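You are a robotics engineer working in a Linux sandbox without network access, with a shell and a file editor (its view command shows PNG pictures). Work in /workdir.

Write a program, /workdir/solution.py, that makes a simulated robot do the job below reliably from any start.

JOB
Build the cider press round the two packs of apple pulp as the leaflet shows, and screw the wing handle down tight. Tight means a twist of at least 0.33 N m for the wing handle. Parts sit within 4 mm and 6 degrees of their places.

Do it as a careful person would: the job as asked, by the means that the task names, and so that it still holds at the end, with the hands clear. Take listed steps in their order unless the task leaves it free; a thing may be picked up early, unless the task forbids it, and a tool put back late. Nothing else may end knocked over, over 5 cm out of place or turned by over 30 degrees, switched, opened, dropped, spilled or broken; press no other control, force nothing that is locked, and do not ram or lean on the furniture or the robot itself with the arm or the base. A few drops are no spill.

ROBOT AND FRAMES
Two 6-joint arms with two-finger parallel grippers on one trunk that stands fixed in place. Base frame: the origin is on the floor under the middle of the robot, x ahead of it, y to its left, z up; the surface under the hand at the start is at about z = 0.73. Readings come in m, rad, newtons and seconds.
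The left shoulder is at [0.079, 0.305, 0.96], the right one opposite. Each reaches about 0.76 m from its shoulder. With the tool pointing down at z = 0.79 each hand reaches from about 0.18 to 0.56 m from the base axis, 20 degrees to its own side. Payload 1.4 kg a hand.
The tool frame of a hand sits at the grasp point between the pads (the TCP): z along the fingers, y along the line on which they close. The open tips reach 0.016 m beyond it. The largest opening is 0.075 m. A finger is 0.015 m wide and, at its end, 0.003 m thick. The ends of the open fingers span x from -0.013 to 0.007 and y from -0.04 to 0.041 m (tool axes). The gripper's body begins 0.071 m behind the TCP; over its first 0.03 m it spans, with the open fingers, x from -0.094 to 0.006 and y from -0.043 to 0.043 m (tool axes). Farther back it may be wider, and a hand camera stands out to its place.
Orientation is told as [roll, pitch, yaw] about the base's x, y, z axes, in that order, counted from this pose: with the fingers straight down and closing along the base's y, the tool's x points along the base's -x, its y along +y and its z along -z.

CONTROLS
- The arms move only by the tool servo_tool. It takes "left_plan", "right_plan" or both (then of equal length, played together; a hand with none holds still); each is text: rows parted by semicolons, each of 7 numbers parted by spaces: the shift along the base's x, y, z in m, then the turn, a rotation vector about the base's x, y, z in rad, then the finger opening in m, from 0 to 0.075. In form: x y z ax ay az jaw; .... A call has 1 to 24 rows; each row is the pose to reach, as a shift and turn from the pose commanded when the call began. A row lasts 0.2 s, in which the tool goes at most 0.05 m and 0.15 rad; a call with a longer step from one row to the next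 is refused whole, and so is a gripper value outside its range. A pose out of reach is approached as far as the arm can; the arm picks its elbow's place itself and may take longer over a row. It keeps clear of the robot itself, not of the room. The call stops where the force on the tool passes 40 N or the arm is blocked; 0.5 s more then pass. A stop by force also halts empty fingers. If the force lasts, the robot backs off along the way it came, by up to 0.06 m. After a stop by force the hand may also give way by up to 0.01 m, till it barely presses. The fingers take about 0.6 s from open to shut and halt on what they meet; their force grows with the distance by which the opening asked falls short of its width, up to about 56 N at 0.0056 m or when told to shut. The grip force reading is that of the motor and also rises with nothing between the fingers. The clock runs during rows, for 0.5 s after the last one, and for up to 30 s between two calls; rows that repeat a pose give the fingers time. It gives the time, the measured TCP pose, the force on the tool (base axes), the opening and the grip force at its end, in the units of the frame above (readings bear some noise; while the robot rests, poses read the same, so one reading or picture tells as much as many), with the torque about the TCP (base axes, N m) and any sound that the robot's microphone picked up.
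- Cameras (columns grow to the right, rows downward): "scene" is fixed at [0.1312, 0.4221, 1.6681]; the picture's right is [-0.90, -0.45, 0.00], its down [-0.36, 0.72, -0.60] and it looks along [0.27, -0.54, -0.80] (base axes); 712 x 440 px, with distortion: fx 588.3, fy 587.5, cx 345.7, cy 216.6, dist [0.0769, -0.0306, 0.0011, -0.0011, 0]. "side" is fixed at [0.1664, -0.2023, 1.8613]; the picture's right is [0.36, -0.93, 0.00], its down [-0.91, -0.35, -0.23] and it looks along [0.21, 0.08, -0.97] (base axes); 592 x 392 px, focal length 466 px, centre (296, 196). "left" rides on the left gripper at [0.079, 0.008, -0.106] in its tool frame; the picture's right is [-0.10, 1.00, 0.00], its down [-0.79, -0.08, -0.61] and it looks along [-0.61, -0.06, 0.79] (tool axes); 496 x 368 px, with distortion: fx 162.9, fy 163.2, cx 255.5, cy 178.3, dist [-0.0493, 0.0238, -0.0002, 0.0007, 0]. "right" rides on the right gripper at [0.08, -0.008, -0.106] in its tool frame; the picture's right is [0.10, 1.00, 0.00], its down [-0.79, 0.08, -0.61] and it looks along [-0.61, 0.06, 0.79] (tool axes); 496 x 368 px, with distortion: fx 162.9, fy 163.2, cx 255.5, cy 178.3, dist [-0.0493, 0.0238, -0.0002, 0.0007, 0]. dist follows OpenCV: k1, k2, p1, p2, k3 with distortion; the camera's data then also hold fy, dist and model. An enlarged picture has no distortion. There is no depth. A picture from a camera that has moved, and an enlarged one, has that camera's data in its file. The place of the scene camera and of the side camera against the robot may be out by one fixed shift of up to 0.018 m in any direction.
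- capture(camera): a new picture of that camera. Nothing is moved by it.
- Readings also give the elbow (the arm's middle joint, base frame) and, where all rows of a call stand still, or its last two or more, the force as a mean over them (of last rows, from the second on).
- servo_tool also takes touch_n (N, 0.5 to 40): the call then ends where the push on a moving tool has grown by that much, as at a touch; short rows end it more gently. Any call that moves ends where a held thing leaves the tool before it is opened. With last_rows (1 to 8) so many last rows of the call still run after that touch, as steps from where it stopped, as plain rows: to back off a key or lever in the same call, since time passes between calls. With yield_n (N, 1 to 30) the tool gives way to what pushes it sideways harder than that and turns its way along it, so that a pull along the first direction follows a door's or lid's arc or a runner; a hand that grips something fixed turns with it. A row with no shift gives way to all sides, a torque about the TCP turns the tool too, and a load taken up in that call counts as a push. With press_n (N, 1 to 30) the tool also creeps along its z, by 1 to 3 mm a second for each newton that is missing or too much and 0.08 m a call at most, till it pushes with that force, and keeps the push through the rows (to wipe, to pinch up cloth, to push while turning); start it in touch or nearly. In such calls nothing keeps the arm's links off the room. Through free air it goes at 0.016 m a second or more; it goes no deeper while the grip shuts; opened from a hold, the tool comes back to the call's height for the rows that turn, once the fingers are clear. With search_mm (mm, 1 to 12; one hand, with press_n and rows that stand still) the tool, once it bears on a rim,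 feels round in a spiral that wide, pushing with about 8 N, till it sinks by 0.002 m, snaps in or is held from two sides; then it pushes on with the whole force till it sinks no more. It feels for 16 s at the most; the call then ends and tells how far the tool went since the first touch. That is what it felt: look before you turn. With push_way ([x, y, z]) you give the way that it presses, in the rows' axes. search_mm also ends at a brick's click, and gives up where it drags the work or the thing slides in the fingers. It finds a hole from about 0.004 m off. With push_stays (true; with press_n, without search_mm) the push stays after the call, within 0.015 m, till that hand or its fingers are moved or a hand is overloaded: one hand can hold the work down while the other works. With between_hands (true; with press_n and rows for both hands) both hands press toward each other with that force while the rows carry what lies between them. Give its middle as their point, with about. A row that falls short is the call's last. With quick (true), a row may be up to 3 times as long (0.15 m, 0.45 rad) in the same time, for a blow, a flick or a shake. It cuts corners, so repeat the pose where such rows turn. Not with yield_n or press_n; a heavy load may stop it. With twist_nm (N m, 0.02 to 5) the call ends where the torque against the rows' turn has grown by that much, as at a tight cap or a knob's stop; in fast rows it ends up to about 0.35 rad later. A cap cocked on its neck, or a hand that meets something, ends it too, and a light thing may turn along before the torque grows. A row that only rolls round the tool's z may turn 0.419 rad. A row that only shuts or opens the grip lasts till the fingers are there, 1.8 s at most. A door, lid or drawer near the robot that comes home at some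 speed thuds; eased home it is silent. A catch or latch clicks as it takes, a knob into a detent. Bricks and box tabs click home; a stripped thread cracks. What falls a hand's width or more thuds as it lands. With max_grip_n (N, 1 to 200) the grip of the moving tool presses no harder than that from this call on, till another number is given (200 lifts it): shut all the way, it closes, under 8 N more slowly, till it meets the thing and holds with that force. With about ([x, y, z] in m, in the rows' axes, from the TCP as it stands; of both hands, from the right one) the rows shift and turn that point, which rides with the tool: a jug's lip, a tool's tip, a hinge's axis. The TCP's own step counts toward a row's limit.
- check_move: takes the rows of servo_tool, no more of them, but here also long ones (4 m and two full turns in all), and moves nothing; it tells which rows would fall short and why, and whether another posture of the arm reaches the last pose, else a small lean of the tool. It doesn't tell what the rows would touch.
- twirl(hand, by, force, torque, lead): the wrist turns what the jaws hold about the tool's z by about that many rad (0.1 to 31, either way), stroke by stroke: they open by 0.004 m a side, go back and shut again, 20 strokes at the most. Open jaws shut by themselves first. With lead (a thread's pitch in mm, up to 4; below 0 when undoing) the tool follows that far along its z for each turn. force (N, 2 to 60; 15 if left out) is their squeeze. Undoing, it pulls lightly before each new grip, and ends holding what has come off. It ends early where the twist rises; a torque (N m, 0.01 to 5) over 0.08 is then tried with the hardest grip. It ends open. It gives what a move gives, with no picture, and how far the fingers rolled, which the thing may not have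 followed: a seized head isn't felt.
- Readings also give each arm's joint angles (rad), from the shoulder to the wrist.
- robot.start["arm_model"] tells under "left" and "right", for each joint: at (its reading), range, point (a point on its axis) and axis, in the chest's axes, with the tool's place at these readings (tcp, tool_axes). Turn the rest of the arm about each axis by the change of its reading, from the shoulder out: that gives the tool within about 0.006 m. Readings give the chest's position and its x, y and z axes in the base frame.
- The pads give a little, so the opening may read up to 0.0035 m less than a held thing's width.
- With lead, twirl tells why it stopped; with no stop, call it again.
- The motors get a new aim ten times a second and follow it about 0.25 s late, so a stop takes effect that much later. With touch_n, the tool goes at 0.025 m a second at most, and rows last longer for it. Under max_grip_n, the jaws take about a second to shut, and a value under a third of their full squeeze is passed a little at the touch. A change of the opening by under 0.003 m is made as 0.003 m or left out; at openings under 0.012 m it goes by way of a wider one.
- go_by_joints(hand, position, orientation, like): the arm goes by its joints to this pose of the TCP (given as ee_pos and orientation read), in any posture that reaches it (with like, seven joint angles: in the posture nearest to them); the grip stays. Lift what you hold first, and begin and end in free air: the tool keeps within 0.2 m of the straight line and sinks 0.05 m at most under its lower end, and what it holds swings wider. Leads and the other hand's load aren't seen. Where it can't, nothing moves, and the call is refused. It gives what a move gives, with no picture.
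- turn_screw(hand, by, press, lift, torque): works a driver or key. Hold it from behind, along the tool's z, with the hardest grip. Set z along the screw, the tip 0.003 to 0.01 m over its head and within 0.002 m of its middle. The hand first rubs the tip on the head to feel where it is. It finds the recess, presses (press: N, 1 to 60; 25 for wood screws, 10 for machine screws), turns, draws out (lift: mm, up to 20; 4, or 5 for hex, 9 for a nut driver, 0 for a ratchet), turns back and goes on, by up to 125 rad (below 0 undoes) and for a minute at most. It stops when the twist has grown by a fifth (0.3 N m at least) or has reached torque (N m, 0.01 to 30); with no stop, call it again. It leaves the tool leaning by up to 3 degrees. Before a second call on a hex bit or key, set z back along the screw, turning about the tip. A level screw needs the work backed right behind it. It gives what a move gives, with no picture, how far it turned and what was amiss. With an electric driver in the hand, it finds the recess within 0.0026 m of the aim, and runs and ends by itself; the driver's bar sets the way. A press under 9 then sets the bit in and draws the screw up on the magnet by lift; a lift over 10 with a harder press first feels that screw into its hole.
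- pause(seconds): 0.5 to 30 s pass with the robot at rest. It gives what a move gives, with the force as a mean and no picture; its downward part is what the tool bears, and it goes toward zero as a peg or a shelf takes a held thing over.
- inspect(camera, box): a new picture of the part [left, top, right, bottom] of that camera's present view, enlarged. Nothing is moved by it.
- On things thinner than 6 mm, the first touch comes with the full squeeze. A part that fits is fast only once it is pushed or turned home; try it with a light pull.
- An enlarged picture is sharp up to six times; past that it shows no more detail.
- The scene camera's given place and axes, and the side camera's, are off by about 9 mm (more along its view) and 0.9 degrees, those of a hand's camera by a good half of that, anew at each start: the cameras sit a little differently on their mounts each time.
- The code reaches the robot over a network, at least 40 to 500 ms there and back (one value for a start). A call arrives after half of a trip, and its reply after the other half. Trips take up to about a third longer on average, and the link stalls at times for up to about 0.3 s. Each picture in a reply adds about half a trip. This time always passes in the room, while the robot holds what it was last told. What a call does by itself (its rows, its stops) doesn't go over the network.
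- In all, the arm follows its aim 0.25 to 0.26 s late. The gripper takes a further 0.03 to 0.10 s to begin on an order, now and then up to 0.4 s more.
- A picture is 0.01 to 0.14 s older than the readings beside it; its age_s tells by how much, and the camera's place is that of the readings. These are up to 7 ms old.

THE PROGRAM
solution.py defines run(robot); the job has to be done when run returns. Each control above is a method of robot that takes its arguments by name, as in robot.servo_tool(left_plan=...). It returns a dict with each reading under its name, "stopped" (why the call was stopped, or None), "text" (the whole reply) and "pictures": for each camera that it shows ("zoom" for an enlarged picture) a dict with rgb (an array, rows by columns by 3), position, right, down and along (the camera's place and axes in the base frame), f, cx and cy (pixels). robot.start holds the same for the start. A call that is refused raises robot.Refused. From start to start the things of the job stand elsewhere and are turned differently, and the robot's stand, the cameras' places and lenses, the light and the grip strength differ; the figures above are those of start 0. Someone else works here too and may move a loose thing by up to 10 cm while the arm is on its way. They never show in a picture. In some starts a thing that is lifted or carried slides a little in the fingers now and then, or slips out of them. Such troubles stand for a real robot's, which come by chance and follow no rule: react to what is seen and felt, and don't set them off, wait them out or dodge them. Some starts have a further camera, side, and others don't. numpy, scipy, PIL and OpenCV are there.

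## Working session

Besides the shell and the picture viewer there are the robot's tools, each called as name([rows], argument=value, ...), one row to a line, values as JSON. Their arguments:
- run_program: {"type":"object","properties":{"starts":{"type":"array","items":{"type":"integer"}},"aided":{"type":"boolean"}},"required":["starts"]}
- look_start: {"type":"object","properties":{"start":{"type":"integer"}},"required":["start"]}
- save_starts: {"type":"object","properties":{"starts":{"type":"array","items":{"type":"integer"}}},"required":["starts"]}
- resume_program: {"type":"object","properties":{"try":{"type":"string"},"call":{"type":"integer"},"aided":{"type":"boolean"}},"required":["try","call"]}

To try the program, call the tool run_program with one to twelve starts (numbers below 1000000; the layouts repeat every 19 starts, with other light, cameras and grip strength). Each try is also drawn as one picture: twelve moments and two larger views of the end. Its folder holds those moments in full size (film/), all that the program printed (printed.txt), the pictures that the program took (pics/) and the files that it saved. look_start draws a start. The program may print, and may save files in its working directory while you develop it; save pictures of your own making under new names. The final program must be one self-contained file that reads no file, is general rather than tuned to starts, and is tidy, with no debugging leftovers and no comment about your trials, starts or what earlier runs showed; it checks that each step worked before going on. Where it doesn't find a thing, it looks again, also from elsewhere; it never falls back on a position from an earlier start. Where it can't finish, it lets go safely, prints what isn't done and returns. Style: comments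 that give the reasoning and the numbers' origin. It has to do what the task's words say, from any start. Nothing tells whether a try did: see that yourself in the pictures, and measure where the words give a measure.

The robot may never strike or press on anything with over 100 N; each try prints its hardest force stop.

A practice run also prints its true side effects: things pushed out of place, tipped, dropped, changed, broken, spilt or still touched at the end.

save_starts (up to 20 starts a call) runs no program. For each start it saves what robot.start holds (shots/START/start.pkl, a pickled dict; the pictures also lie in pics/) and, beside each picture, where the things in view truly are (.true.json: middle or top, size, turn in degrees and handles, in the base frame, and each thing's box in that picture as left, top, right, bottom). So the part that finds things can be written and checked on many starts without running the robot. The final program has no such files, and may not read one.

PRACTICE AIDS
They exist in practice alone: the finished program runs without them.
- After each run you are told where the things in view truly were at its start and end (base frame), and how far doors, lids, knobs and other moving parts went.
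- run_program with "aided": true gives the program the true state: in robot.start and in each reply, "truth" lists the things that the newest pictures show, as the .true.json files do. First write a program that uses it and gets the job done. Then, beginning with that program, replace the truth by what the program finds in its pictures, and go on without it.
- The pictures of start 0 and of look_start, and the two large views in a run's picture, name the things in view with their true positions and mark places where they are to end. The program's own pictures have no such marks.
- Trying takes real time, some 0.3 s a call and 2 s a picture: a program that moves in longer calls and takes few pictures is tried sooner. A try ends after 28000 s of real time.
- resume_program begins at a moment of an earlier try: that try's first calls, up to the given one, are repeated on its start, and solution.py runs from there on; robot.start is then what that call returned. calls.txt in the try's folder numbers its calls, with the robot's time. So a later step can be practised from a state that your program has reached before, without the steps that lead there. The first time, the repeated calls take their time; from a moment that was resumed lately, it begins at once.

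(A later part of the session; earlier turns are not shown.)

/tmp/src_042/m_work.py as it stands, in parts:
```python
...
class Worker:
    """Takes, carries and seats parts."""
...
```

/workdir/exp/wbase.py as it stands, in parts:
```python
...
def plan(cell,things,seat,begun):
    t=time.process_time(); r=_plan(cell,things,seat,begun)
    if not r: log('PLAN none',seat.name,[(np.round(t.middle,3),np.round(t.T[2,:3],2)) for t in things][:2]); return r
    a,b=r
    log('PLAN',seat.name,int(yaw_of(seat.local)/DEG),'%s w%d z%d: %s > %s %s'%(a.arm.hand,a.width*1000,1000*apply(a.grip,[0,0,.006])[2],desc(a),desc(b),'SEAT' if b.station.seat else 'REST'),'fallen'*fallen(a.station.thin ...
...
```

```bash
cd /workdir
for s in 1 9; do echo == $s; W=150 ./lg 042_start$s 'TROUBLE|fallen|PLAN none|REST|thud' | cut -c1-150 | tail -24; done
```

```text
== 1
 54 PLAN pack 0 right w39 z74: [0.32 0.21] e36 o22 d0 c0.1 > [ 0.37 -0.14] e37 o22 d1 c1.3 REST  24s
180    >> servo_tool None ['heard: thud']
181 TROUBLE DROPPED stave row 5 from [0.434 0.186 0.97 ] up [-0.    0.03  1.  ] gap 0.0
181 TROUBLE the right arm was stopped: dropped held True gap 0.0 at [0.434 0.186 0.97 ] t 369.5
196 TROUBLE  rating 1.03 stave 5 [0.4   0.233 0.796] [0.01 0.   1.  ]
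196 TROUBLE hunted stave moved [ -34.4   46.4 -174.1] to [0.4   0.232 0.796] up [0.01 0.   1.  ] t 398.7
380 TROUBLE DROPPED stave row 5 from [0.507 0.166 0.937] up [-0.2   0.    0.98] gap 0.0
380 TROUBLE the left arm was stopped: dropped held True gap 0.0 at [0.507 0.166 0.937] t 714.4
394 TROUBLE  rating 1.16 stave 5 [0.436 0.155 0.741] [-0.98  0.19  0.05]
394 TROUBLE hunted stave moved [ -70.6  -10.7 -195.3] to [0.436 0.155 0.741] up [-0.98  0.19  0.05] t 737.4
394 PLAN stave -157 left w42 z105: [0.48 0.17] e64 o12 d0 c0.2 > [ 0.29 -0.18] e70 o22 d2 c1.4 REST fallen 11s
423 PLAN stave -157 left w42 z88: [ 0.29 -0.1 ] e49 o12 d0 c0.7 > [ 0.37 -0.04] e40 o6 d1 c2.1 SEAT fallen 17s
507 TROUBLE DROPPED stave row 4 from [0.563 0.316 0.919] up [-0.01  0.    1.  ] gap 0.0
507 TROUBLE the left arm was stopped: dropped held True gap 0.0 at [0.563 0.316 0.919] t 971.0
520 TROUBLE  rating 1.11 stave 5 [0.621 0.427 0.735] [-1.    0.01  0.01]
520 TROUBLE hunted stave moved [  57.9  111.2 -183.8] to [0.621 0.427 0.735] up [-1.    0.01  0.01] t 991.8
520 PLAN none stave [(array([0.621, 0.427, 0.735]), array([-1.  ,  0.01,  0.01]))]
520 TROUBLE UNRECOVERED stave no stave could be brought to its place
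== 9
357    >> servo_tool None ['heard: thud']
358 TROUBLE DROPPED stave row 9 from [0.487 0.212 1.015] up [ 0.22 -0.22  0.95] gap 0.0
358 TROUBLE the left arm was stopped: dropped held True gap 0.0 at [0.487 0.212 1.015] t 562.5
372 TROUBLE  rating 1.15 stave 5 [0.467 0.23  0.735] [-1.    0.01 -0.01]
372 TROUBLE hunted stave moved [ -19.9   18.3 -280. ] to [0.467 0.23  0.735] up [-1.   -0.01  0.01] t 588.7
372 PLAN stave -157 left w42 z105: [0.42 0.22] e49 o12 d0 c0.7 > [ 0.38 -0.04] e39 o22 d0 c3.0 REST fallen 8s
441 TROUBLE DROPPED stave row 6 from [0.615 0.441 0.837] up [0.01 0.   1.  ] gap 0.0
441 TROUBLE the left arm was stopped: dropped held True gap 0.0 at [0.615 0.441 0.837] t 721.7
456 TROUBLE  rating 1.17 stave 5 [0.613 0.44  0.795] [ 0. -0.  1.]
456 TROUBLE hunted stave moved [ -2.   -0.8 -41.4] to [0.613 0.44  0.795] up [ 0. -0.  1.] t 749.8
580 TROUBLE something holds the right hand back held True gap 59.0 at [0.547 0.108 0.895] t 945.5
597 TROUBLE  rating 1.02 plate 5 [0.549 0.104 0.872] [ 0.04 -0.    1.  ]
597 TROUBLE hunted plate moved [  2.1  -2.  -42.8] to [0.549 0.104 0.872] up [0.04 0.   1.  ] t 981.3
629 PLAN plate 180 right w15 z33: [ 0.41 -0.28] e82 o21 d0 c0.0 > [ 0.37 -0.  ] e82 o21 d1 c1.3 REST  10s
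691 PLAN block 0 right w36 z15: [ 0.58 -0.26] e67 o12 d0 c0.4 > [ 0.36 -0.03] e67 o22 d1 c1.4 REST  2s
703 TROUBLE DROPPED block row 11 from [ 0.362 -0.03   0.783] up [0.   0.01 1.  ] gap 0.0
703 TROUBLE the right arm was stopped: dropped held True gap 0.0 at [ 0.362 -0.03   0.783] t 1164.2
704 TROUBLE UNRECOVERED block no free place for the right arm
```

```bash
cd /workdir; for s in 3 12; do echo == $s; W=150 ./lg 042_start$s 'TROUBLE|fallen|PLAN none|REST' | grep -v "rating [01]\.[89]\|rating 1\.\|hunted" | cut -c1-140; done
```

```text
== 3
 91 PLAN pack 180 left w40 z84: [0.31 0.3 ] e75 o22 d0 c0.0 > [0.3  0.08] e74 o22 d1 c1.3 REST  16s
255 TROUBLE DROPPED stave row 8 from [0.429 0.219 0.868] up [-0.06  0.25  0.97] gap 0.0
255 TROUBLE the left arm was stopped: dropped held True gap 0.0 at [0.429 0.219 0.868] t 514.1
268 PLAN stave 67 left w42 z65: [0.4  0.24] e88 o22 d0 c0.0 > [0.38 0.17] e70 o22 d2 c1.4 REST fallen 38s
283 TROUBLE the left arm was stopped: stopped in row 15 (left hand): the held thing left the tool; the held True gap 0.0 at [0.376 0.197 0.7
297 PLAN stave 67 left w42 z65: [0.35 0.19] e48 o6 d0 c1.8 > [0.5  0.11] e39 o22 d5 c1.3 SEAT fallen 12s
302 TROUBLE the stave is not where it was held False gap 48.6 at [0.365 0.19  0.739] t 647.5
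315 PLAN stave 67 left w42 z88: [0.35 0.13] e89 o22 d0 c0.7 > [0.33 0.32] e89 o22 d2 c1.4 REST fallen 27s
344 PLAN stave 67 left w42 z88: [0.33 0.26] e50 o22 d0 c0.7 > [0.5  0.11] e39 o22 d1 c2.7 SEAT fallen 12s
389 TROUBLE DROPPED stave row 7 from [0.51  0.295 0.992] up [-0.24 -0.1   0.97] gap 0.0
389 TROUBLE the left arm was stopped: dropped held True gap 0.0 at [0.51  0.295 0.992] t 840.0
447 TROUBLE DROPPED stave row 7 from [0.509 0.298 0.837] up [0.   0.01 1.  ] gap 0.0
447 TROUBLE the left arm was stopped: dropped held True gap 0.0 at [0.509 0.298 0.837] t 956.0
460 TROUBLE  rating 0.78 stave 5 [0.509 0.371 0.759] [ 0.03 -1.   -0.01]
474 PLAN stave 157 left w11 z105: [0.51 0.32] e49 o22 d0 c1.0 > [0.43 0.08] e39 o22 d5 c0.5 SEAT fallen 7s
517 TROUBLE the left arm was stopped: stopped in row 7 (left hand): the held thing left the tool; the  held True gap 0.0 at [0.563 0.296 0.8
566 PLAN stave -22 left w42 z88: [0.62 0.34] e52 o12 d0 c1.0 > [0.36 0.17] e39 o22 d0 c3.0 REST fallen 26s
580 TROUBLE the left arm was stopped: stopped in row 7 (left hand): the held thing left the tool; the  held True gap 0.0 at [0.638 0.372 0.7
593 PLAN stave -22 left w42 z105: [0.61 0.32] e52 o6 d0 c1.1 > [0.36 0.17] e39 o22 d0 c3.0 REST fallen 26s
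741 TROUBLE DROPPED plate row 7 from [ 0.412 -0.193  0.87 ] up [-0.    0.01  1.  ] gap 0.0
741 TROUBLE the right arm was stopped: dropped held True gap 0.0 at [ 0.412 -0.193  0.87 ] t 1580.3
802 TROUBLE DROPPED plate row 5 from [ 0.409 -0.37   0.783] up [ 0.05 -0.    1.  ] gap 0.0
802 TROUBLE the right arm was stopped: dropped held True gap 0.0 at [ 0.409 -0.37   0.783] t 1712.2
895 TROUBLE DROPPED collar row 5 from [ 0.288 -0.331  0.771] up [0.29 0.   0.96] gap 0.0
895 TROUBLE the right arm was stopped: dropped held True gap 0.0 at [ 0.288 -0.331  0.771] t 1899.4
== 12
136 TROUBLE DROPPED stave row 7 from [0.397 0.475 0.838] up [-0.01 -0.01  1.  ] gap 0.0
136 TROUBLE the left arm was stopped: dropped held True gap 0.0 at [0.397 0.475 0.838] t 265.6
152 PLAN stave -112 left w11 z98: [0.41 0.61] e58 o22 d0 c0.0 > [0.28 0.02] e52 o22 d2 c1.3 REST fallen 13s
181 PLAN stave -112 right w11 z106: [0.28 0.  ] e52 o22 d0 c0.0 > [0.42 0.09] e37 o22 d9 c0.6 SEAT fallen 10s
230 TROUBLE DROPPED stave row 6 from [0.416 0.412 0.942] up [0.05 0.15 0.99] gap 0.0
230 TROUBLE the left arm was stopped: dropped held True gap 0.0 at [0.416 0.412 0.942] t 465.8
290 TROUBLE DROPPED stave row 5 from [0.544 0.34  0.932] up [-0.19  0.09  0.98] gap 0.0
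290 TROUBLE the left arm was stopped: dropped held True gap 0.0 at [0.544 0.34  0.932] t 583.6
305 PLAN stave -67 left w42 z65: [0.55 0.29] e84 o22 d0 c2.6 > [0.29 0.06] e89 o22 d2 c1.4 REST fallen 10s
342 PLAN stave -67 right w42 z105: [0.29 0.01] e79 o22 d0 c0.6 > [0.48 0.07] e10 o6 d1 c3.9 SEAT fallen 9s
365 TROUBLE something holds the right hand back held True gap 41.0 at [0.475 0.086 0.835] t 748.8
440 TROUBLE DROPPED stave row 9 from [0.389 0.175 0.853] up [0.01 0.   1.  ] gap 0.0
440 TROUBLE the left arm was stopped: dropped held True gap 0.0 at [0.389 0.175 0.853] t 888.0
453 PLAN stave 157 left w42 z65: [0.39 0.18] e40 o6 d0 c1.2 > [0.38 0.45] e20 o22 d1 c1.5 REST  12s
528 TROUBLE DROPPED stave row 6 from [0.454 0.388 0.838] up [0.08 0.   1.  ] gap 0.0
528 TROUBLE the left arm was stopped: dropped held True gap 0.0 at [0.454 0.388 0.838] t 1037.4
555 TROUBLE the left arm was stopped: stopped in row 7 (left hand): the held thing left the tool; the  held True gap 0.0 at [0.452 0.386 0.8
705 TROUBLE DROPPED hoop row 6 from [ 0.519 -0.117  0.794] up [ 0.02 -0.03  1.  ] gap 0.0
705 TROUBLE the left arm was stopped: dropped held True gap 0.0 at [ 0.519 -0.117  0.794] t 1344.6
760 TROUBLE DROPPED plate row 6 from [ 0.487 -0.057  0.909] up [-0.04 -0.01  1.  ] gap 0.0
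760 TROUBLE the left arm was stopped: dropped held True gap 0.0 at [ 0.487 -0.057  0.909] t 1457.4
808 PLAN plate 180 left w15 z33: [ 0.4  -0.08] e74 o21 d0 c0.0 > [0.31 0.06] e75 o21 d1 c1.3 REST  14s
871 PLAN block 0 right w36 z14: [ 0.53 -0.23] e82 o22 d0 c0.3 > [ 0.42 -0.17] e82 o22 d1 c1.4 REST  2s
885 TROUBLE DROPPED block row 6 from [ 0.421 -0.169  0.774] up [ 0.01 -0.    1.  ] gap 0.0
885 TROUBLE the right arm was stopped: dropped held True gap 0.0 at [ 0.421 -0.169  0.774] t 1674.8
943 TROUBLE DROPPED collar row 10 from [0.43  0.077 0.951] up [-0.06 -0.03  1.  ] gap 0.0
943 TROUBLE the right arm was stopped: dropped held True gap 0.0 at [0.43  0.077 0.951] t 1781.5
991 TROUBLE the left arm was stopped: out of reach held True gap 36.3 at [0.451 0.148 0.96 ] t 1854.5
1067 TROUBLE DROPPED wing row 6 from [0.352 0.001 0.899] up [-0.02  0.11  0.99] gap 0.0
1067 TROUBLE the left arm was stopped: dropped held True gap 0.0 at [0.352 0.001 0.899] t 2004.8
1079 PLAN none wing [(array([0.307, 0.1  , 0.744]), array([-0.  ,  0.01, -1.  ]))]
1079 TROUBLE UNRECOVERED wing no wing could be brought to its place
```

```bash
cd /workdir; ls; wc -l src/*; cat mk.sh
```

```text
__pycache__
count.txt
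devlib.py
drops
exp
fake.py
lg
mk.sh
mont.py
pics
replay.py
resume.txt
runs
scenes
shots
solution.py
src
start0
tr.py
   121 src/a_geom.py
    80 src/b_kin.py
   207 src/c_shape.py
    88 src/d_view.py
   247 src/e_parts.py
   111 src/f_belief.py
   223 src/g_arm.py
   141 src/h_sight.py
   212 src/i_cell.py
   153 src/j_route.py
   315 src/k_find.py
   203 src/k_hunt.py
   331 src/l_plan.py
    89 src/l_tip.py
   295 src/m_work.py
   162 src/n_wing.py
    34 src/z_job.py
  3012 total
#!/bin/bash
# mk.sh exp/eX.py : development build ; mk.sh final : the real thing
cd /workdir
if [ "$1" = final ]; then cat src/*.py > solution.py; else cat src/*.py exp/dev.py exp/wbase.py "$@" > solution.py; fi
python3 -m py_compile solution.py
```

```bash
cd /workdir; cat src/k_hunt.py src/j_route.py
```

```text
# ------------------------------------------------- finding a part gone astray
def crests(colour):
    """The thin lines along which the colour changes most, as cosine and sine of twice their normal's angle; faint ones count less."""
    gx, gy = (cv2.Sobel(colour, cv2.CV_32F, *d, scale=1 / 8) for d in ((1, 0), (0, 1)))
    xx, xy, yy = (cv2.GaussianBlur((a * b).sum(2), (0, 0), 0.5) for a, b in ((gx, gx), (gx, gy), (gy, gy)))
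    power, angle = np.hypot(xx - yy, 2 * xy), np.arctan2(2 * xy, xx - yy)
    px, across = np.float32(level_grid((0, 0), power.shape, 1)[..., ::-1]), np.dstack([np.cos(angle / 2), np.sin(angle / 2)])
    before, after = (cv2.remap(power, px + s * across, None, cv2.INTER_LINEAR, borderMode=cv2.BORDER_REPLICATE) for s in (-1, 1))
    strength = (power > before) * (power >= after) * power / (power + 0.035 ** 2 + 0.5 * cv2.GaussianBlur(power, (0, 0), 3))
    return np.dstack([np.cos(angle), np.sin(angle)]) * strength[..., None]


def overhang(shape, T, obstacles):
    """How far (up to 30 mm) a part's middle lies outside the points at which it touches something."""
    own, touching = apply(T, shape.points), []
    for other, place in obstacles:
        theirs = apply(place, other.points)
        touching += [own[other.distance(apply(inv(place), own)) < 0.004], theirs[shape.distance(apply(inv(T), theirs)) < 0.004]]
    compass = np.array([rz(a * DEG)[0] for a in range(0, 360, 20)]).T
    return -((np.vstack(touching) - apply(T, shape.middle)) @ compass).max(0, initial=-0.03).min()


class Hunt:
    """Searches enlarged shots for a part in any attitude, in a block of space round a spot on the table.

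    It goes by the edges that the known things leave unexplained: first for short straight
    sticks on which the shots agree, then for the part with one of its edges on such a stick.
    """

    STEP, REACH = 0.003, 0.19
    # Each round: the edges' blur (pixels), how many samples of them are scored, how many poses are kept, and their scatter (m).
    ROUNDS = ((3, 32, 3500, 0.003), (3, 48, 2000, 0.003), (2, 64, 1200, 0.002), (2, 64, 700, 0.0015),
              (1.2, 96, 400, 0.001), (1.2, 96, 300, 0.001), (1.2, 96, 250, 0))

    def __init__(self, cell, shots, spot):
        self.cell, self.shots, self.rng = cell, shots, np.random.default_rng(len(shots))
        self.images = [self.unexplained(shot) for shot in shots]
        self.low = spot - [self.REACH, self.REACH, 0.01]
        steps = [np.arange(0, size, self.STEP) for size in (2 * self.REACH, 2 * self.REACH, 0.26)]
        self.grid = self.low + np.stack(np.meshgrid(*steps, indexing="ij"), -1)
        # How far each point of the grid is from anything known, up to 50 mm.
        self.room = np.full(self.grid.shape[:3], 0.05)
        for shape, T in cell.obstacles():
            local = apply(inv(T), self.grid)
            close = ((local > shape.low - 0.05) & (local < shape.high + 0.05)).all(3)
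            self.room[close] = np.minimum(self.room[close], shape.distance(local[close]))

    def unexplained(self, shot):
        """For each blur, an image of a shot's crests less those of the known things, and of how deep these things lie."""
        cell, view, leaflet = self.cell, shot.view, self.cell.kinds["leaflet"].shape
        pixels = level_grid((0, 0), (view.height, view.width), 1)[..., ::-1]
        rays = view.rays(pixels[1::3, 1::3])
        lengths = np.linalg.norm(rays, axis=1)
        # The leaflet is full of edges, so nothing is sought before it.
        depth = np.min([np.where((d := shape.depth(inv(T)[:3, 3], rays / lengths[:, None] @ T[:3, :3])) < 9, d * (shape is not leaflet), 9)
                        for shape, T in cell.screens(shot)], 0)
        depth = np.float32(depth / lengths).reshape(pixels[1::3, 1::3].shape[:2])
        depth = cv2.resize(depth, (view.width, view.height), interpolation=cv2.INTER_NEAREST)
        known = []
        for thing in cell.things:
            X = inv(shot.T) @ thing.T
            known.append(np.hstack(Outline(view, thing.shape, X, cell.screens(shot, thing), 2000).place(X)[:2]))
        px, normals = np.hsplit(np.vstack(known), 2)
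        away, k = cKDTree(px).query(pixels, distance_upper_bound=6)
        field, close = crests(view.colour), np.isfinite(away)
        px, (nx, ny) = px[k[close]], normals[k[close]].T
        alike = (field[close] * np.c_[nx * nx - ny * ny, 2 * nx * ny]).sum(1) / (np.linalg.norm(field[close], axis=1) + 1e-6)
        aside = ((pixels[close] - px) * np.c_[nx, ny]).sum(1)
        field[close] *= (1 - np.exp(-(aside / 2.5) ** 4) * np.clip(alike, 0, 1) ** 2)[:, None]
        # Taking off the surroundings' mean leaves little of wood grain, which runs one way all over.
        sharp = {b: cv2.GaussianBlur(field, (0, 0), b) - 0.7 * cv2.GaussianBlur(field, (0, 0), 3 + 2 * b) for b, *_ in self.ROUNDS}
        return {blur: np.dstack([2.5 * blur * image, depth]) for blur, image in sharp.items()}

    def score(self, edges, poses, blur, slack, loose=False):
        """How well edge samples show at each pose, less a fine for reaching into things or, unless `loose`, floating."""
        edges, total, count = np.float32(edges), 0, 0
        for shot, images in zip(self.shots, self.images):
            X = np.float32(inv(shot.T) @ poses)
            eyes, (fx, fy), (cx, cy) = inv(X)[:, :3, 3], np.float32(shot.view.focal), np.float32(shot.view.centre - 0.5)
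            facing = np.maximum(*(eyes @ n.T - (edges[:, :3] * n).sum(1) for n in (edges[:, 6:9], edges[:, 9:12]))) > 0
            pts, tangents = ((X[:, :3, :3].reshape(-1, 3) @ edges[:, k:k + 3].T).reshape(len(X), 3, -1) for k in (0, 3))
            (x, y, z), (dx, dy, dz) = np.moveaxis(pts + X[:, :3, 3:], 1, 0), np.moveaxis(tangents, 1, 0)
            found = cv2.remap(images[blur], x / z * fx + cx, y / z * fy + cy, cv2.INTER_NEAREST)
            seen, tx, ty = facing & (z < found[..., 2] + 0.003), dx - x / z * dz, dy - y / z * dz
            total += (seen * (found[..., 0] * (ty * ty - tx * tx) - 2 * found[..., 1] * tx * ty) / (tx * tx + ty * ty + 0.1)).sum(1)
            count += seen.sum(1)
        at = np.clip(np.round((apply(poses, edges[:, :3]) - self.low) / self.STEP).astype(int), 0, np.array(self.room.shape) - 1)
        gaps = self.room[at[..., 0], at[..., 1], at[..., 2]].min(1)
        fine = 30 * np.maximum(-slack - gaps, 0) + 10 * np.maximum(gaps - slack - 0.001, 0) * (not loose)
        return total / (count + 0.25 * len(edges) * len(self.shots)) - fine

    def climb(self, edges, poses, slack, loose=False):
        """Keep the best of the poses and scatter more round them, round after round; returns poses and scores, the best first."""
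        size = np.sqrt((edges[:, :3] ** 2).mean(0)) + 0.002
        for blur, samples, keep, scatter in self.ROUNDS:
            few = edges[np.unique(np.linspace(0, len(edges) - 1, samples).astype(int))]
            batches = np.array_split(poses, len(poses) // 2000 + 1)
            scores = np.concatenate([self.score(few, batch, blur, slack + scatter, loose) for batch in batches])
            best = np.argsort(-scores)[:20 * keep]
            # Of the poses that fill the same space, only the best is kept.
            R = poses[best, :3, :3]
            space = np.c_[poses[best, :3, 3], (R * size @ R.transpose(0, 2, 1)).reshape(-1, 9), R @ edges[:, :3].mean(0)]
            best = best[np.sort(np.unique(np.round(space / 0.012), axis=0, return_index=True)[1])[:keep]]
            poses, scores = poses[best], scores[best]
            if scatter:
                draws = scatter * self.rng.normal(size=(15 * len(poses), 6)) * (self.rng.random((15 * len(poses), 6)) < 0.6)
                moves = shifted(np.eye(4), draws[:, :3] * np.sqrt(size / size.mean()))
                moves[:, :3, :3] = Rotation.from_rotvec(draws[:, 3:] / np.sqrt(size @ size - size ** 2 + 0.01 ** 2)).as_matrix()
                poses = np.vstack([poses, np.repeat(poses, 15, 0) @ moves])
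        return poses, scores

    def frames(self, x, z):
        """Rotations with the given x axes, and with their z axes as near to `z` as may be."""
        y = np.cross(z + 0.01 * self.rng.normal(size=x.shape), x)
        R = np.stack([x, y, np.cross(x, y)], -1)
        return R / np.linalg.norm(R, axis=1, keepdims=True)

    def search(self, name, count):
        """The `count` most promising poses of a part that differ from each other."""
        rng, shape, free = self.rng, self.cell.kinds[name].shape, self.grid[(self.room > 0.003) & (self.room < 0.05)]
        stick = np.array([[x, 0, 0, 1, 0, 0, 0, 1, 0, 0, -1, 0] for x in np.linspace(-1, 1, 8) * min(0.018, 0.3 * shape.radius)])
        sticks = shifted(np.eye(4), rng.choice(free, 600000))
        sticks[:, :3, :3] = self.frames(rng.normal(size=(len(sticks), 3)) * [1, 1, 0.6], UP)
        sticks, scores = self.climb(stick, sticks, -0.004, loose=True)
        edges = shape.edges[shape.edges[:, 14] == 0, :12] - np.r_[shape.middle, np.zeros(9)]
        poses = rng.choice(sticks, 200000, p=scores ** 2 / (scores @ scores))
        on, along = rng.choice(edges, len(poses)), poses[:, :3, 0] * rng.choice([-1, 1], (len(poses), 1))
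        # Most parts come to lie with one of their axes up, and many of them level.
        ups = np.where(rng.random((len(poses), 1)) < 0.5, rng.choice(np.r_[np.eye(3), -np.eye(3)], len(poses)), rng.normal(size=along.shape))
        along[:, 2] *= (np.abs(along[:, 2]) > 0.25) | (rng.random(len(poses)) < 0.5)
        poses[:, :3, :3] = self.frames(along, UP) @ self.frames(on[:, 3:6], ups).transpose(0, 2, 1)
        poses[:, :3, 3] -= (poses[:, :3, :3] @ on[:, :3, None])[..., 0]
        if name == "stave":
            # In a groove, standing or on edge, little of it shows between the others.
            places = [[x, y, BOARD] for x in GROOVES for y in np.arange(-0.09, 0.09, 0.002)]
            grooved = [self.cell.rack().T @ shifted(resting(shape, up), places) @ pose(None, shape.middle) for up in (UP, (0, 1, 0))]
            poses = np.vstack([poses, *grooved])
        found = []
        for T in self.climb(edges, poses, 0.002)[0] @ pose(None, -shape.middle):
            if len(found) < count and all(shape.distance(apply(inv(other) @ T, shape.points)).max() > 0.008 for other in found):
                found.append(T)
        return found

    def rate(self, scout, name, T, spot):
        """Fit a part near the pose T; returns its rating and its pose. The real thing rates 0.7 to 1.3, phantoms under 0.6."""
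        with self.cell.belief.trial():
            thing, quality = scout.examine(name, T, self.shots)
            self.cell.things.remove(thing)
            shape, T, away = thing.shape, thing.T, norm((thing.middle - spot)[:2])
            shown = self.score(shape.edges[shape.edges[:, 14] == 0], T[None], 1.2, 0.004)[0]
            # The centre of weight may lie 8 mm off the middle, and a part seldom ends over 0.15 m from where it was.
            return quality + 2 * shown - 7 * max(overhang(shape, T, self.cell.obstacles()) - 0.008, 0) - 0.08 * (away / 0.15) ** 2, T

    def best(self, scout, name, guesses, spot):
        """The rating and the pose of the best match for a part that was at `spot`; the poses `guesses` are the likeliest."""
        shape = self.cell.kinds[name].shape
        tries = [self.rate(scout, name, T, spot) for T in self.search(name, 8)]
        T = max(tries, key=lambda one: one[0])[1]
        axis = T[:3, 2] if abs(T[2, 2]) > 0.5 else UP
        tries += [self.rate(scout, name, turned(T, a * DEG * axis, apply(T, shape.middle)), spot) for a in LOOKALIKES.get(name, ())]
        tries += [(rating + 0.05, T) for rating, T in (self.rate(scout, name, T, apply(T, shape.middle)) for T in guesses)]
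        return max(tries, key=lambda one: one[0])


def find_again(scout, thing, guesses=()):
    """Search for a part that may not be where it was, and for those that it has upset; returns the part."""
    cell, spot = scout.cell, np.r_[thing.middle[:2], TABLE_Z]
    missing, found, shots, aim = [(thing.name, [thing.T, *guesses], spot)], [], [], spot
    cell.forget(thing)
    for attempt, enough in enumerate((0.85, 0.75, 0.7, 0.66, 0.62)):
        arm, half = cell.arms["left" if aim[1] > 0 else "right"], 0.15 if aim is spot else 0.08
        if attempt == 2 and abs(aim[1]) < 0.2:
            arm = cell.other(arm)
        pts = patch(aim, half, half, 0.12)
        # The part may be anywhere within 10 cm and more, so the hands keep over that ground.
        with cell.keeping_over(patch(spot, 0.14, 0.14, 0.12)):
            park(cell, cell.other(arm), pts)
            fresh = scout.views(arm, pts, 3)
        for shot, mark in itertools.product(fresh, [cell.pan, *cell.boards()]):
            cell.track(shot, mark)
        shots += fresh
        for other in [t for t in cell.things if t.name in WEIGHTS and not t.fitted and not attempt]:
            if norm((other.middle - spot)[:2]) < 0.17 and (fits := cell.reconcile(other, fresh)) and support(fits) < 0.4:
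                missing.append((other.name, [other.T], np.r_[other.middle[:2], TABLE_Z]))
                cell.forget(other)
        while missing:
            name, guesses, place = missing[0]
            rating, T = Hunt(cell, shots[-10:], place).best(scout, name, guesses, place)
            if rating < enough:
                # Next a closer look at the best match, and a wide one, by turns.
                aim = spot if attempt % 2 else np.r_[apply(T, cell.kinds[name].shape.middle)[:2], TABLE_Z]
                break
            found.append(scout.examine(name, T, shots)[0])
            del missing[0]
        else:
            break
    for shot in shots:
        cell.belief.retire(shot)
    if missing:
        found += scout.find([name for name, *_ in missing])
    return next(t for t in found if t.name == thing.name)
# ------------------------------------------------------------ moving the arms
LEVERS = np.array([0.5, 0.5, 0.4, 0.28, 0.22, 0.14])    # how far the hand moves, at most, for a rad of each joint


def route(cell, arm, goal, margin=0.014):
    """A path of joint angles to `goal` that keeps `margin` from everything, or what its ends allow; None if none is found.

    It is the shortest way over a roadmap whose legs are only checked when they are wanted.
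    """
    obstacles, rng = cell.obstacles(arm), np.random.default_rng(2)

    def gaps(q):
        return arm.room(q, arm.opening, obstacles, margin + 0.001, arm.held and (arm.held.shape, arm.held.local))

    def length(i, j):
        return norm((nodes[i] - nodes[j]) * LEVERS)

    def clear(i, j):
        s = np.linspace(0, 1, 2 + int(length(i, j) / 0.008))
        need = np.full(len(s), margin)
        for end, k, away in ((0, i, s), (1, j, 1 - s)):
            if k == end:
                # The gap has to grow from what it is at the ends, and the faster while things seem to overlap.
                least, way = end_gaps[end] - 0.0015, away * length(i, j)
                need = np.minimum(need, np.maximum(least + 4 * margin * way, np.minimum(0, least + 0.25 * way)))
        q = nodes[i] + np.outer(s, nodes[j] - nodes[i])
        return all((gaps(q[k::3]) >= need[k::3]).all() for k in range(min(3, len(s))))

    nodes = [arm.q, goal]
    end_gaps, checked = gaps(np.array(nodes)), {}
    lifted = np.array([shifted(arm.tool_at(q), shift) for q in nodes for shift in
                       [(-back, 0, up) for up in (0.02, 0.05, 0.085, 0.125) for back in (0, 0.04)]])
    q, reserve = arm.solve(lifted)
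    nodes += list(q[reserve > 0.02])
    for scatter in (0.0, 0.15, 0.3, 0.5, 0.5):
        if scatter:
            pairs = np.array(nodes)[rng.integers(len(nodes), size=(2, 60))]
            q = pairs[0] + rng.random((60, 1)) * (pairs[1] - pairs[0]) + scatter * rng.normal(size=(60, 6))
            q = q[arm.solve(arm.tool_at(q))[1] > 0.1]
            q = q[np.abs(arm.solve(arm.tool_at(q))[0] - q).max(1) < 1e-6]
            nodes += list(q[gaps(q) >= margin][:20]) if len(q) else []
        for _ in range(80):
            queue, reached, path = [(0.0, [0])], set(), None
            while queue and path is None:
                cost, way = heapq.heappop(queue)
                if way[-1] == 1:
                    path = way
                elif way[-1] not in reached:
                    reached.add(way[-1])
                    for k in set(range(len(nodes))) - reached:
                        if checked.get((way[-1], k), True):
                            heapq.heappush(queue, (cost + length(way[-1], k) + 0.01, way + [k]))
            if path is None:
                break
            for leg in zip(path, path[1:]):
                if leg not in checked:
                    checked[leg] = clear(*leg)
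                if not checked[leg]:
                    break
            else:
                return [nodes[i] + s * (nodes[j] - nodes[i]) for i, j in zip(path, path[1:])
                        for s in np.linspace(0, 1, 2 + int(length(i, j) / 0.02))[1:]]
    return None


def travel(cell, arm, T):
    """Take the tool to the pose T, round whatever is in the way."""
    q, reserve = arm.solve(T)
    for margin in (0.014, 0.008, 0.004) if reserve > 0 else ():
        if path := route(cell, arm, q, margin):
            return arm.follow(path, margin / 0.014)
    raise Trouble(f"no free way for the {arm.hand} arm")


def good_postures(arm, merit):
    """Joint angles with the hand well over the table, best first by merit(q, frames); drawn at random and refined."""
    rng = np.random.default_rng(3)
    low, high = np.array([-1.3, -1.0, -1.0, -2.0, -1.15, -1.8]), np.array([1.3, 1.4, 1.2, -0.2, 1.15, 1.8])
    q, kept, merits = rng.uniform(low, high, (20000, 6)), np.zeros((0, 6)), np.zeros(0)
    for scatter in (0.2, 0.1, 0):
        frames = arm.stand @ links(arm.hand, q)
        back, reserve = arm.solve(frames[:, 6])
        up = (frames[:, 6, 2, 3] > TABLE_Z + 0.13) & (frames[:, 6, 0, 3] > 0.1)
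        up &= (reserve > 0.12) & (np.abs(back - q).max(1) < 1e-6)
        kept, merits = np.vstack([kept, q[up]]), np.r_[merits, merit(q[up], frames[up])]
        best = np.argsort(-merits)[:1500]
        kept, merits = kept[best], merits[best]
        q = np.clip(np.repeat(kept[:150], 20, 0) + scatter * rng.normal(size=(3000, 6)), low, high)
    return kept


def take_posture(cell, arm, postures, shun=()):
    """Go to the first of the postures that has room, also from the bodies in `shun`, and a way to it."""
    margins = itertools.chain((0.014, 0.014, 0.008), itertools.repeat(0.004, 12))
    for batch in np.array_split(postures, 30):
        roomy = arm.room(batch, 0.075, cell.obstacles(arm) + list(shun), 0.035) >= 0.035
        for q, margin in zip(batch[roomy][:2], margins):
            with contextlib.suppress(Trouble):
                if path := route(cell, arm, q, margin):
                    return arm.follow(path, margin / 0.014)
    raise Trouble(f"no free place for the {arm.hand} arm")


def sight(camera, frames, pts):
    """For each posture, how finely a hand's camera sees level ground at the points (0: not at all), and its places."""
    eyes = frames[:, 6] @ camera.local
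    rays = pts - eyes[:, None, :3, 3]
    in_tool, ranges = rays @ frames[:, 6, :3, :3], np.linalg.norm(rays, axis=2)
    # As the camera sees them, the fingers begin 30 degrees off the tool's z.
    free = camera.lens.inside(camera.lens.project(rays @ eyes[:, :3, :3]), 8) & (-in_tool[..., 0] < 0.55 * in_tool[..., 2])
    steep = np.maximum(-rays[..., 2] / ranges, 0)
    near = max(0.18, 0.6 * norm(np.ptp(pts, axis=0)))
    return free * np.sqrt(steep * near / np.maximum(ranges, near)), eyes[:, :3, 3]


def shadow(cell, frames, pts):
    """For each posture, the share of the fixed cameras' rays to the points that the arm cuts."""
    joints = frames[..., :3, 3][:, [1, 2, 3, 5, 6]]
    knots = np.concatenate([joints, (joints[:, 1:] + joints[:, :-1]) / 2], 1)
    cut = []
    for eye in [camera.T[:3, 3] for camera in cell.cameras.values() if camera.parent is None]:
        rays = (pts - eye) / np.linalg.norm(pts - eye, axis=1, keepdims=True)
        aside = ((knots - eye) ** 2).sum(2)[..., None] - ((knots - eye) @ rays.T) ** 2
        cut.append((aside.min(1) < 0.08 ** 2).mean(1))
    return np.mean(cut, 0)


def vantage(cell, arm, pts, before):
    """Take a hand's camera to where it sees the points well, in another way than in the postures `before`."""
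    def merit(q, frames):
        seen, eyes = sight(cell.cameras[arm.hand], frames, pts)
        merits = seen.mean(1) * (seen > 0).mean(1)
        for old in [arm.q] + before[-6:]:
            eye = (arm.tool_at(old) @ cell.cameras[arm.hand].local)[:3, 3]
            merits *= 1 - np.exp(-((eyes - eye) ** 2).sum(1) / 0.16 ** 2 - ((q - old) ** 2).sum(1) / 3.0 ** 2)
        return merits

    take_posture(cell, arm, good_postures(arm, merit))
    before.append(arm.q)


def park(cell, arm, pts, shun=()):
    """Get an arm out of the way of the work at the points and of the fixed cameras, with its own camera on them."""
    middle = pts.mean(0)

    def merit(q, frames):
        hand = frames[:, 5:, :3, 3]
        away = np.linalg.norm((hand - middle)[..., :2], axis=2).min(1)
        aside = (SIDE[arm.hand] * (hand[..., 1] - middle[1])).min(1)
        near = np.maximum(0.3 - away, 0) + np.maximum(0.25 - aside, 0)
        return sight(cell.cameras[arm.hand], frames, pts)[0].mean(1) - 2 * shadow(cell, frames, pts) - 10 * near

    take_posture(cell, arm, good_postures(arm, merit), shun)
```

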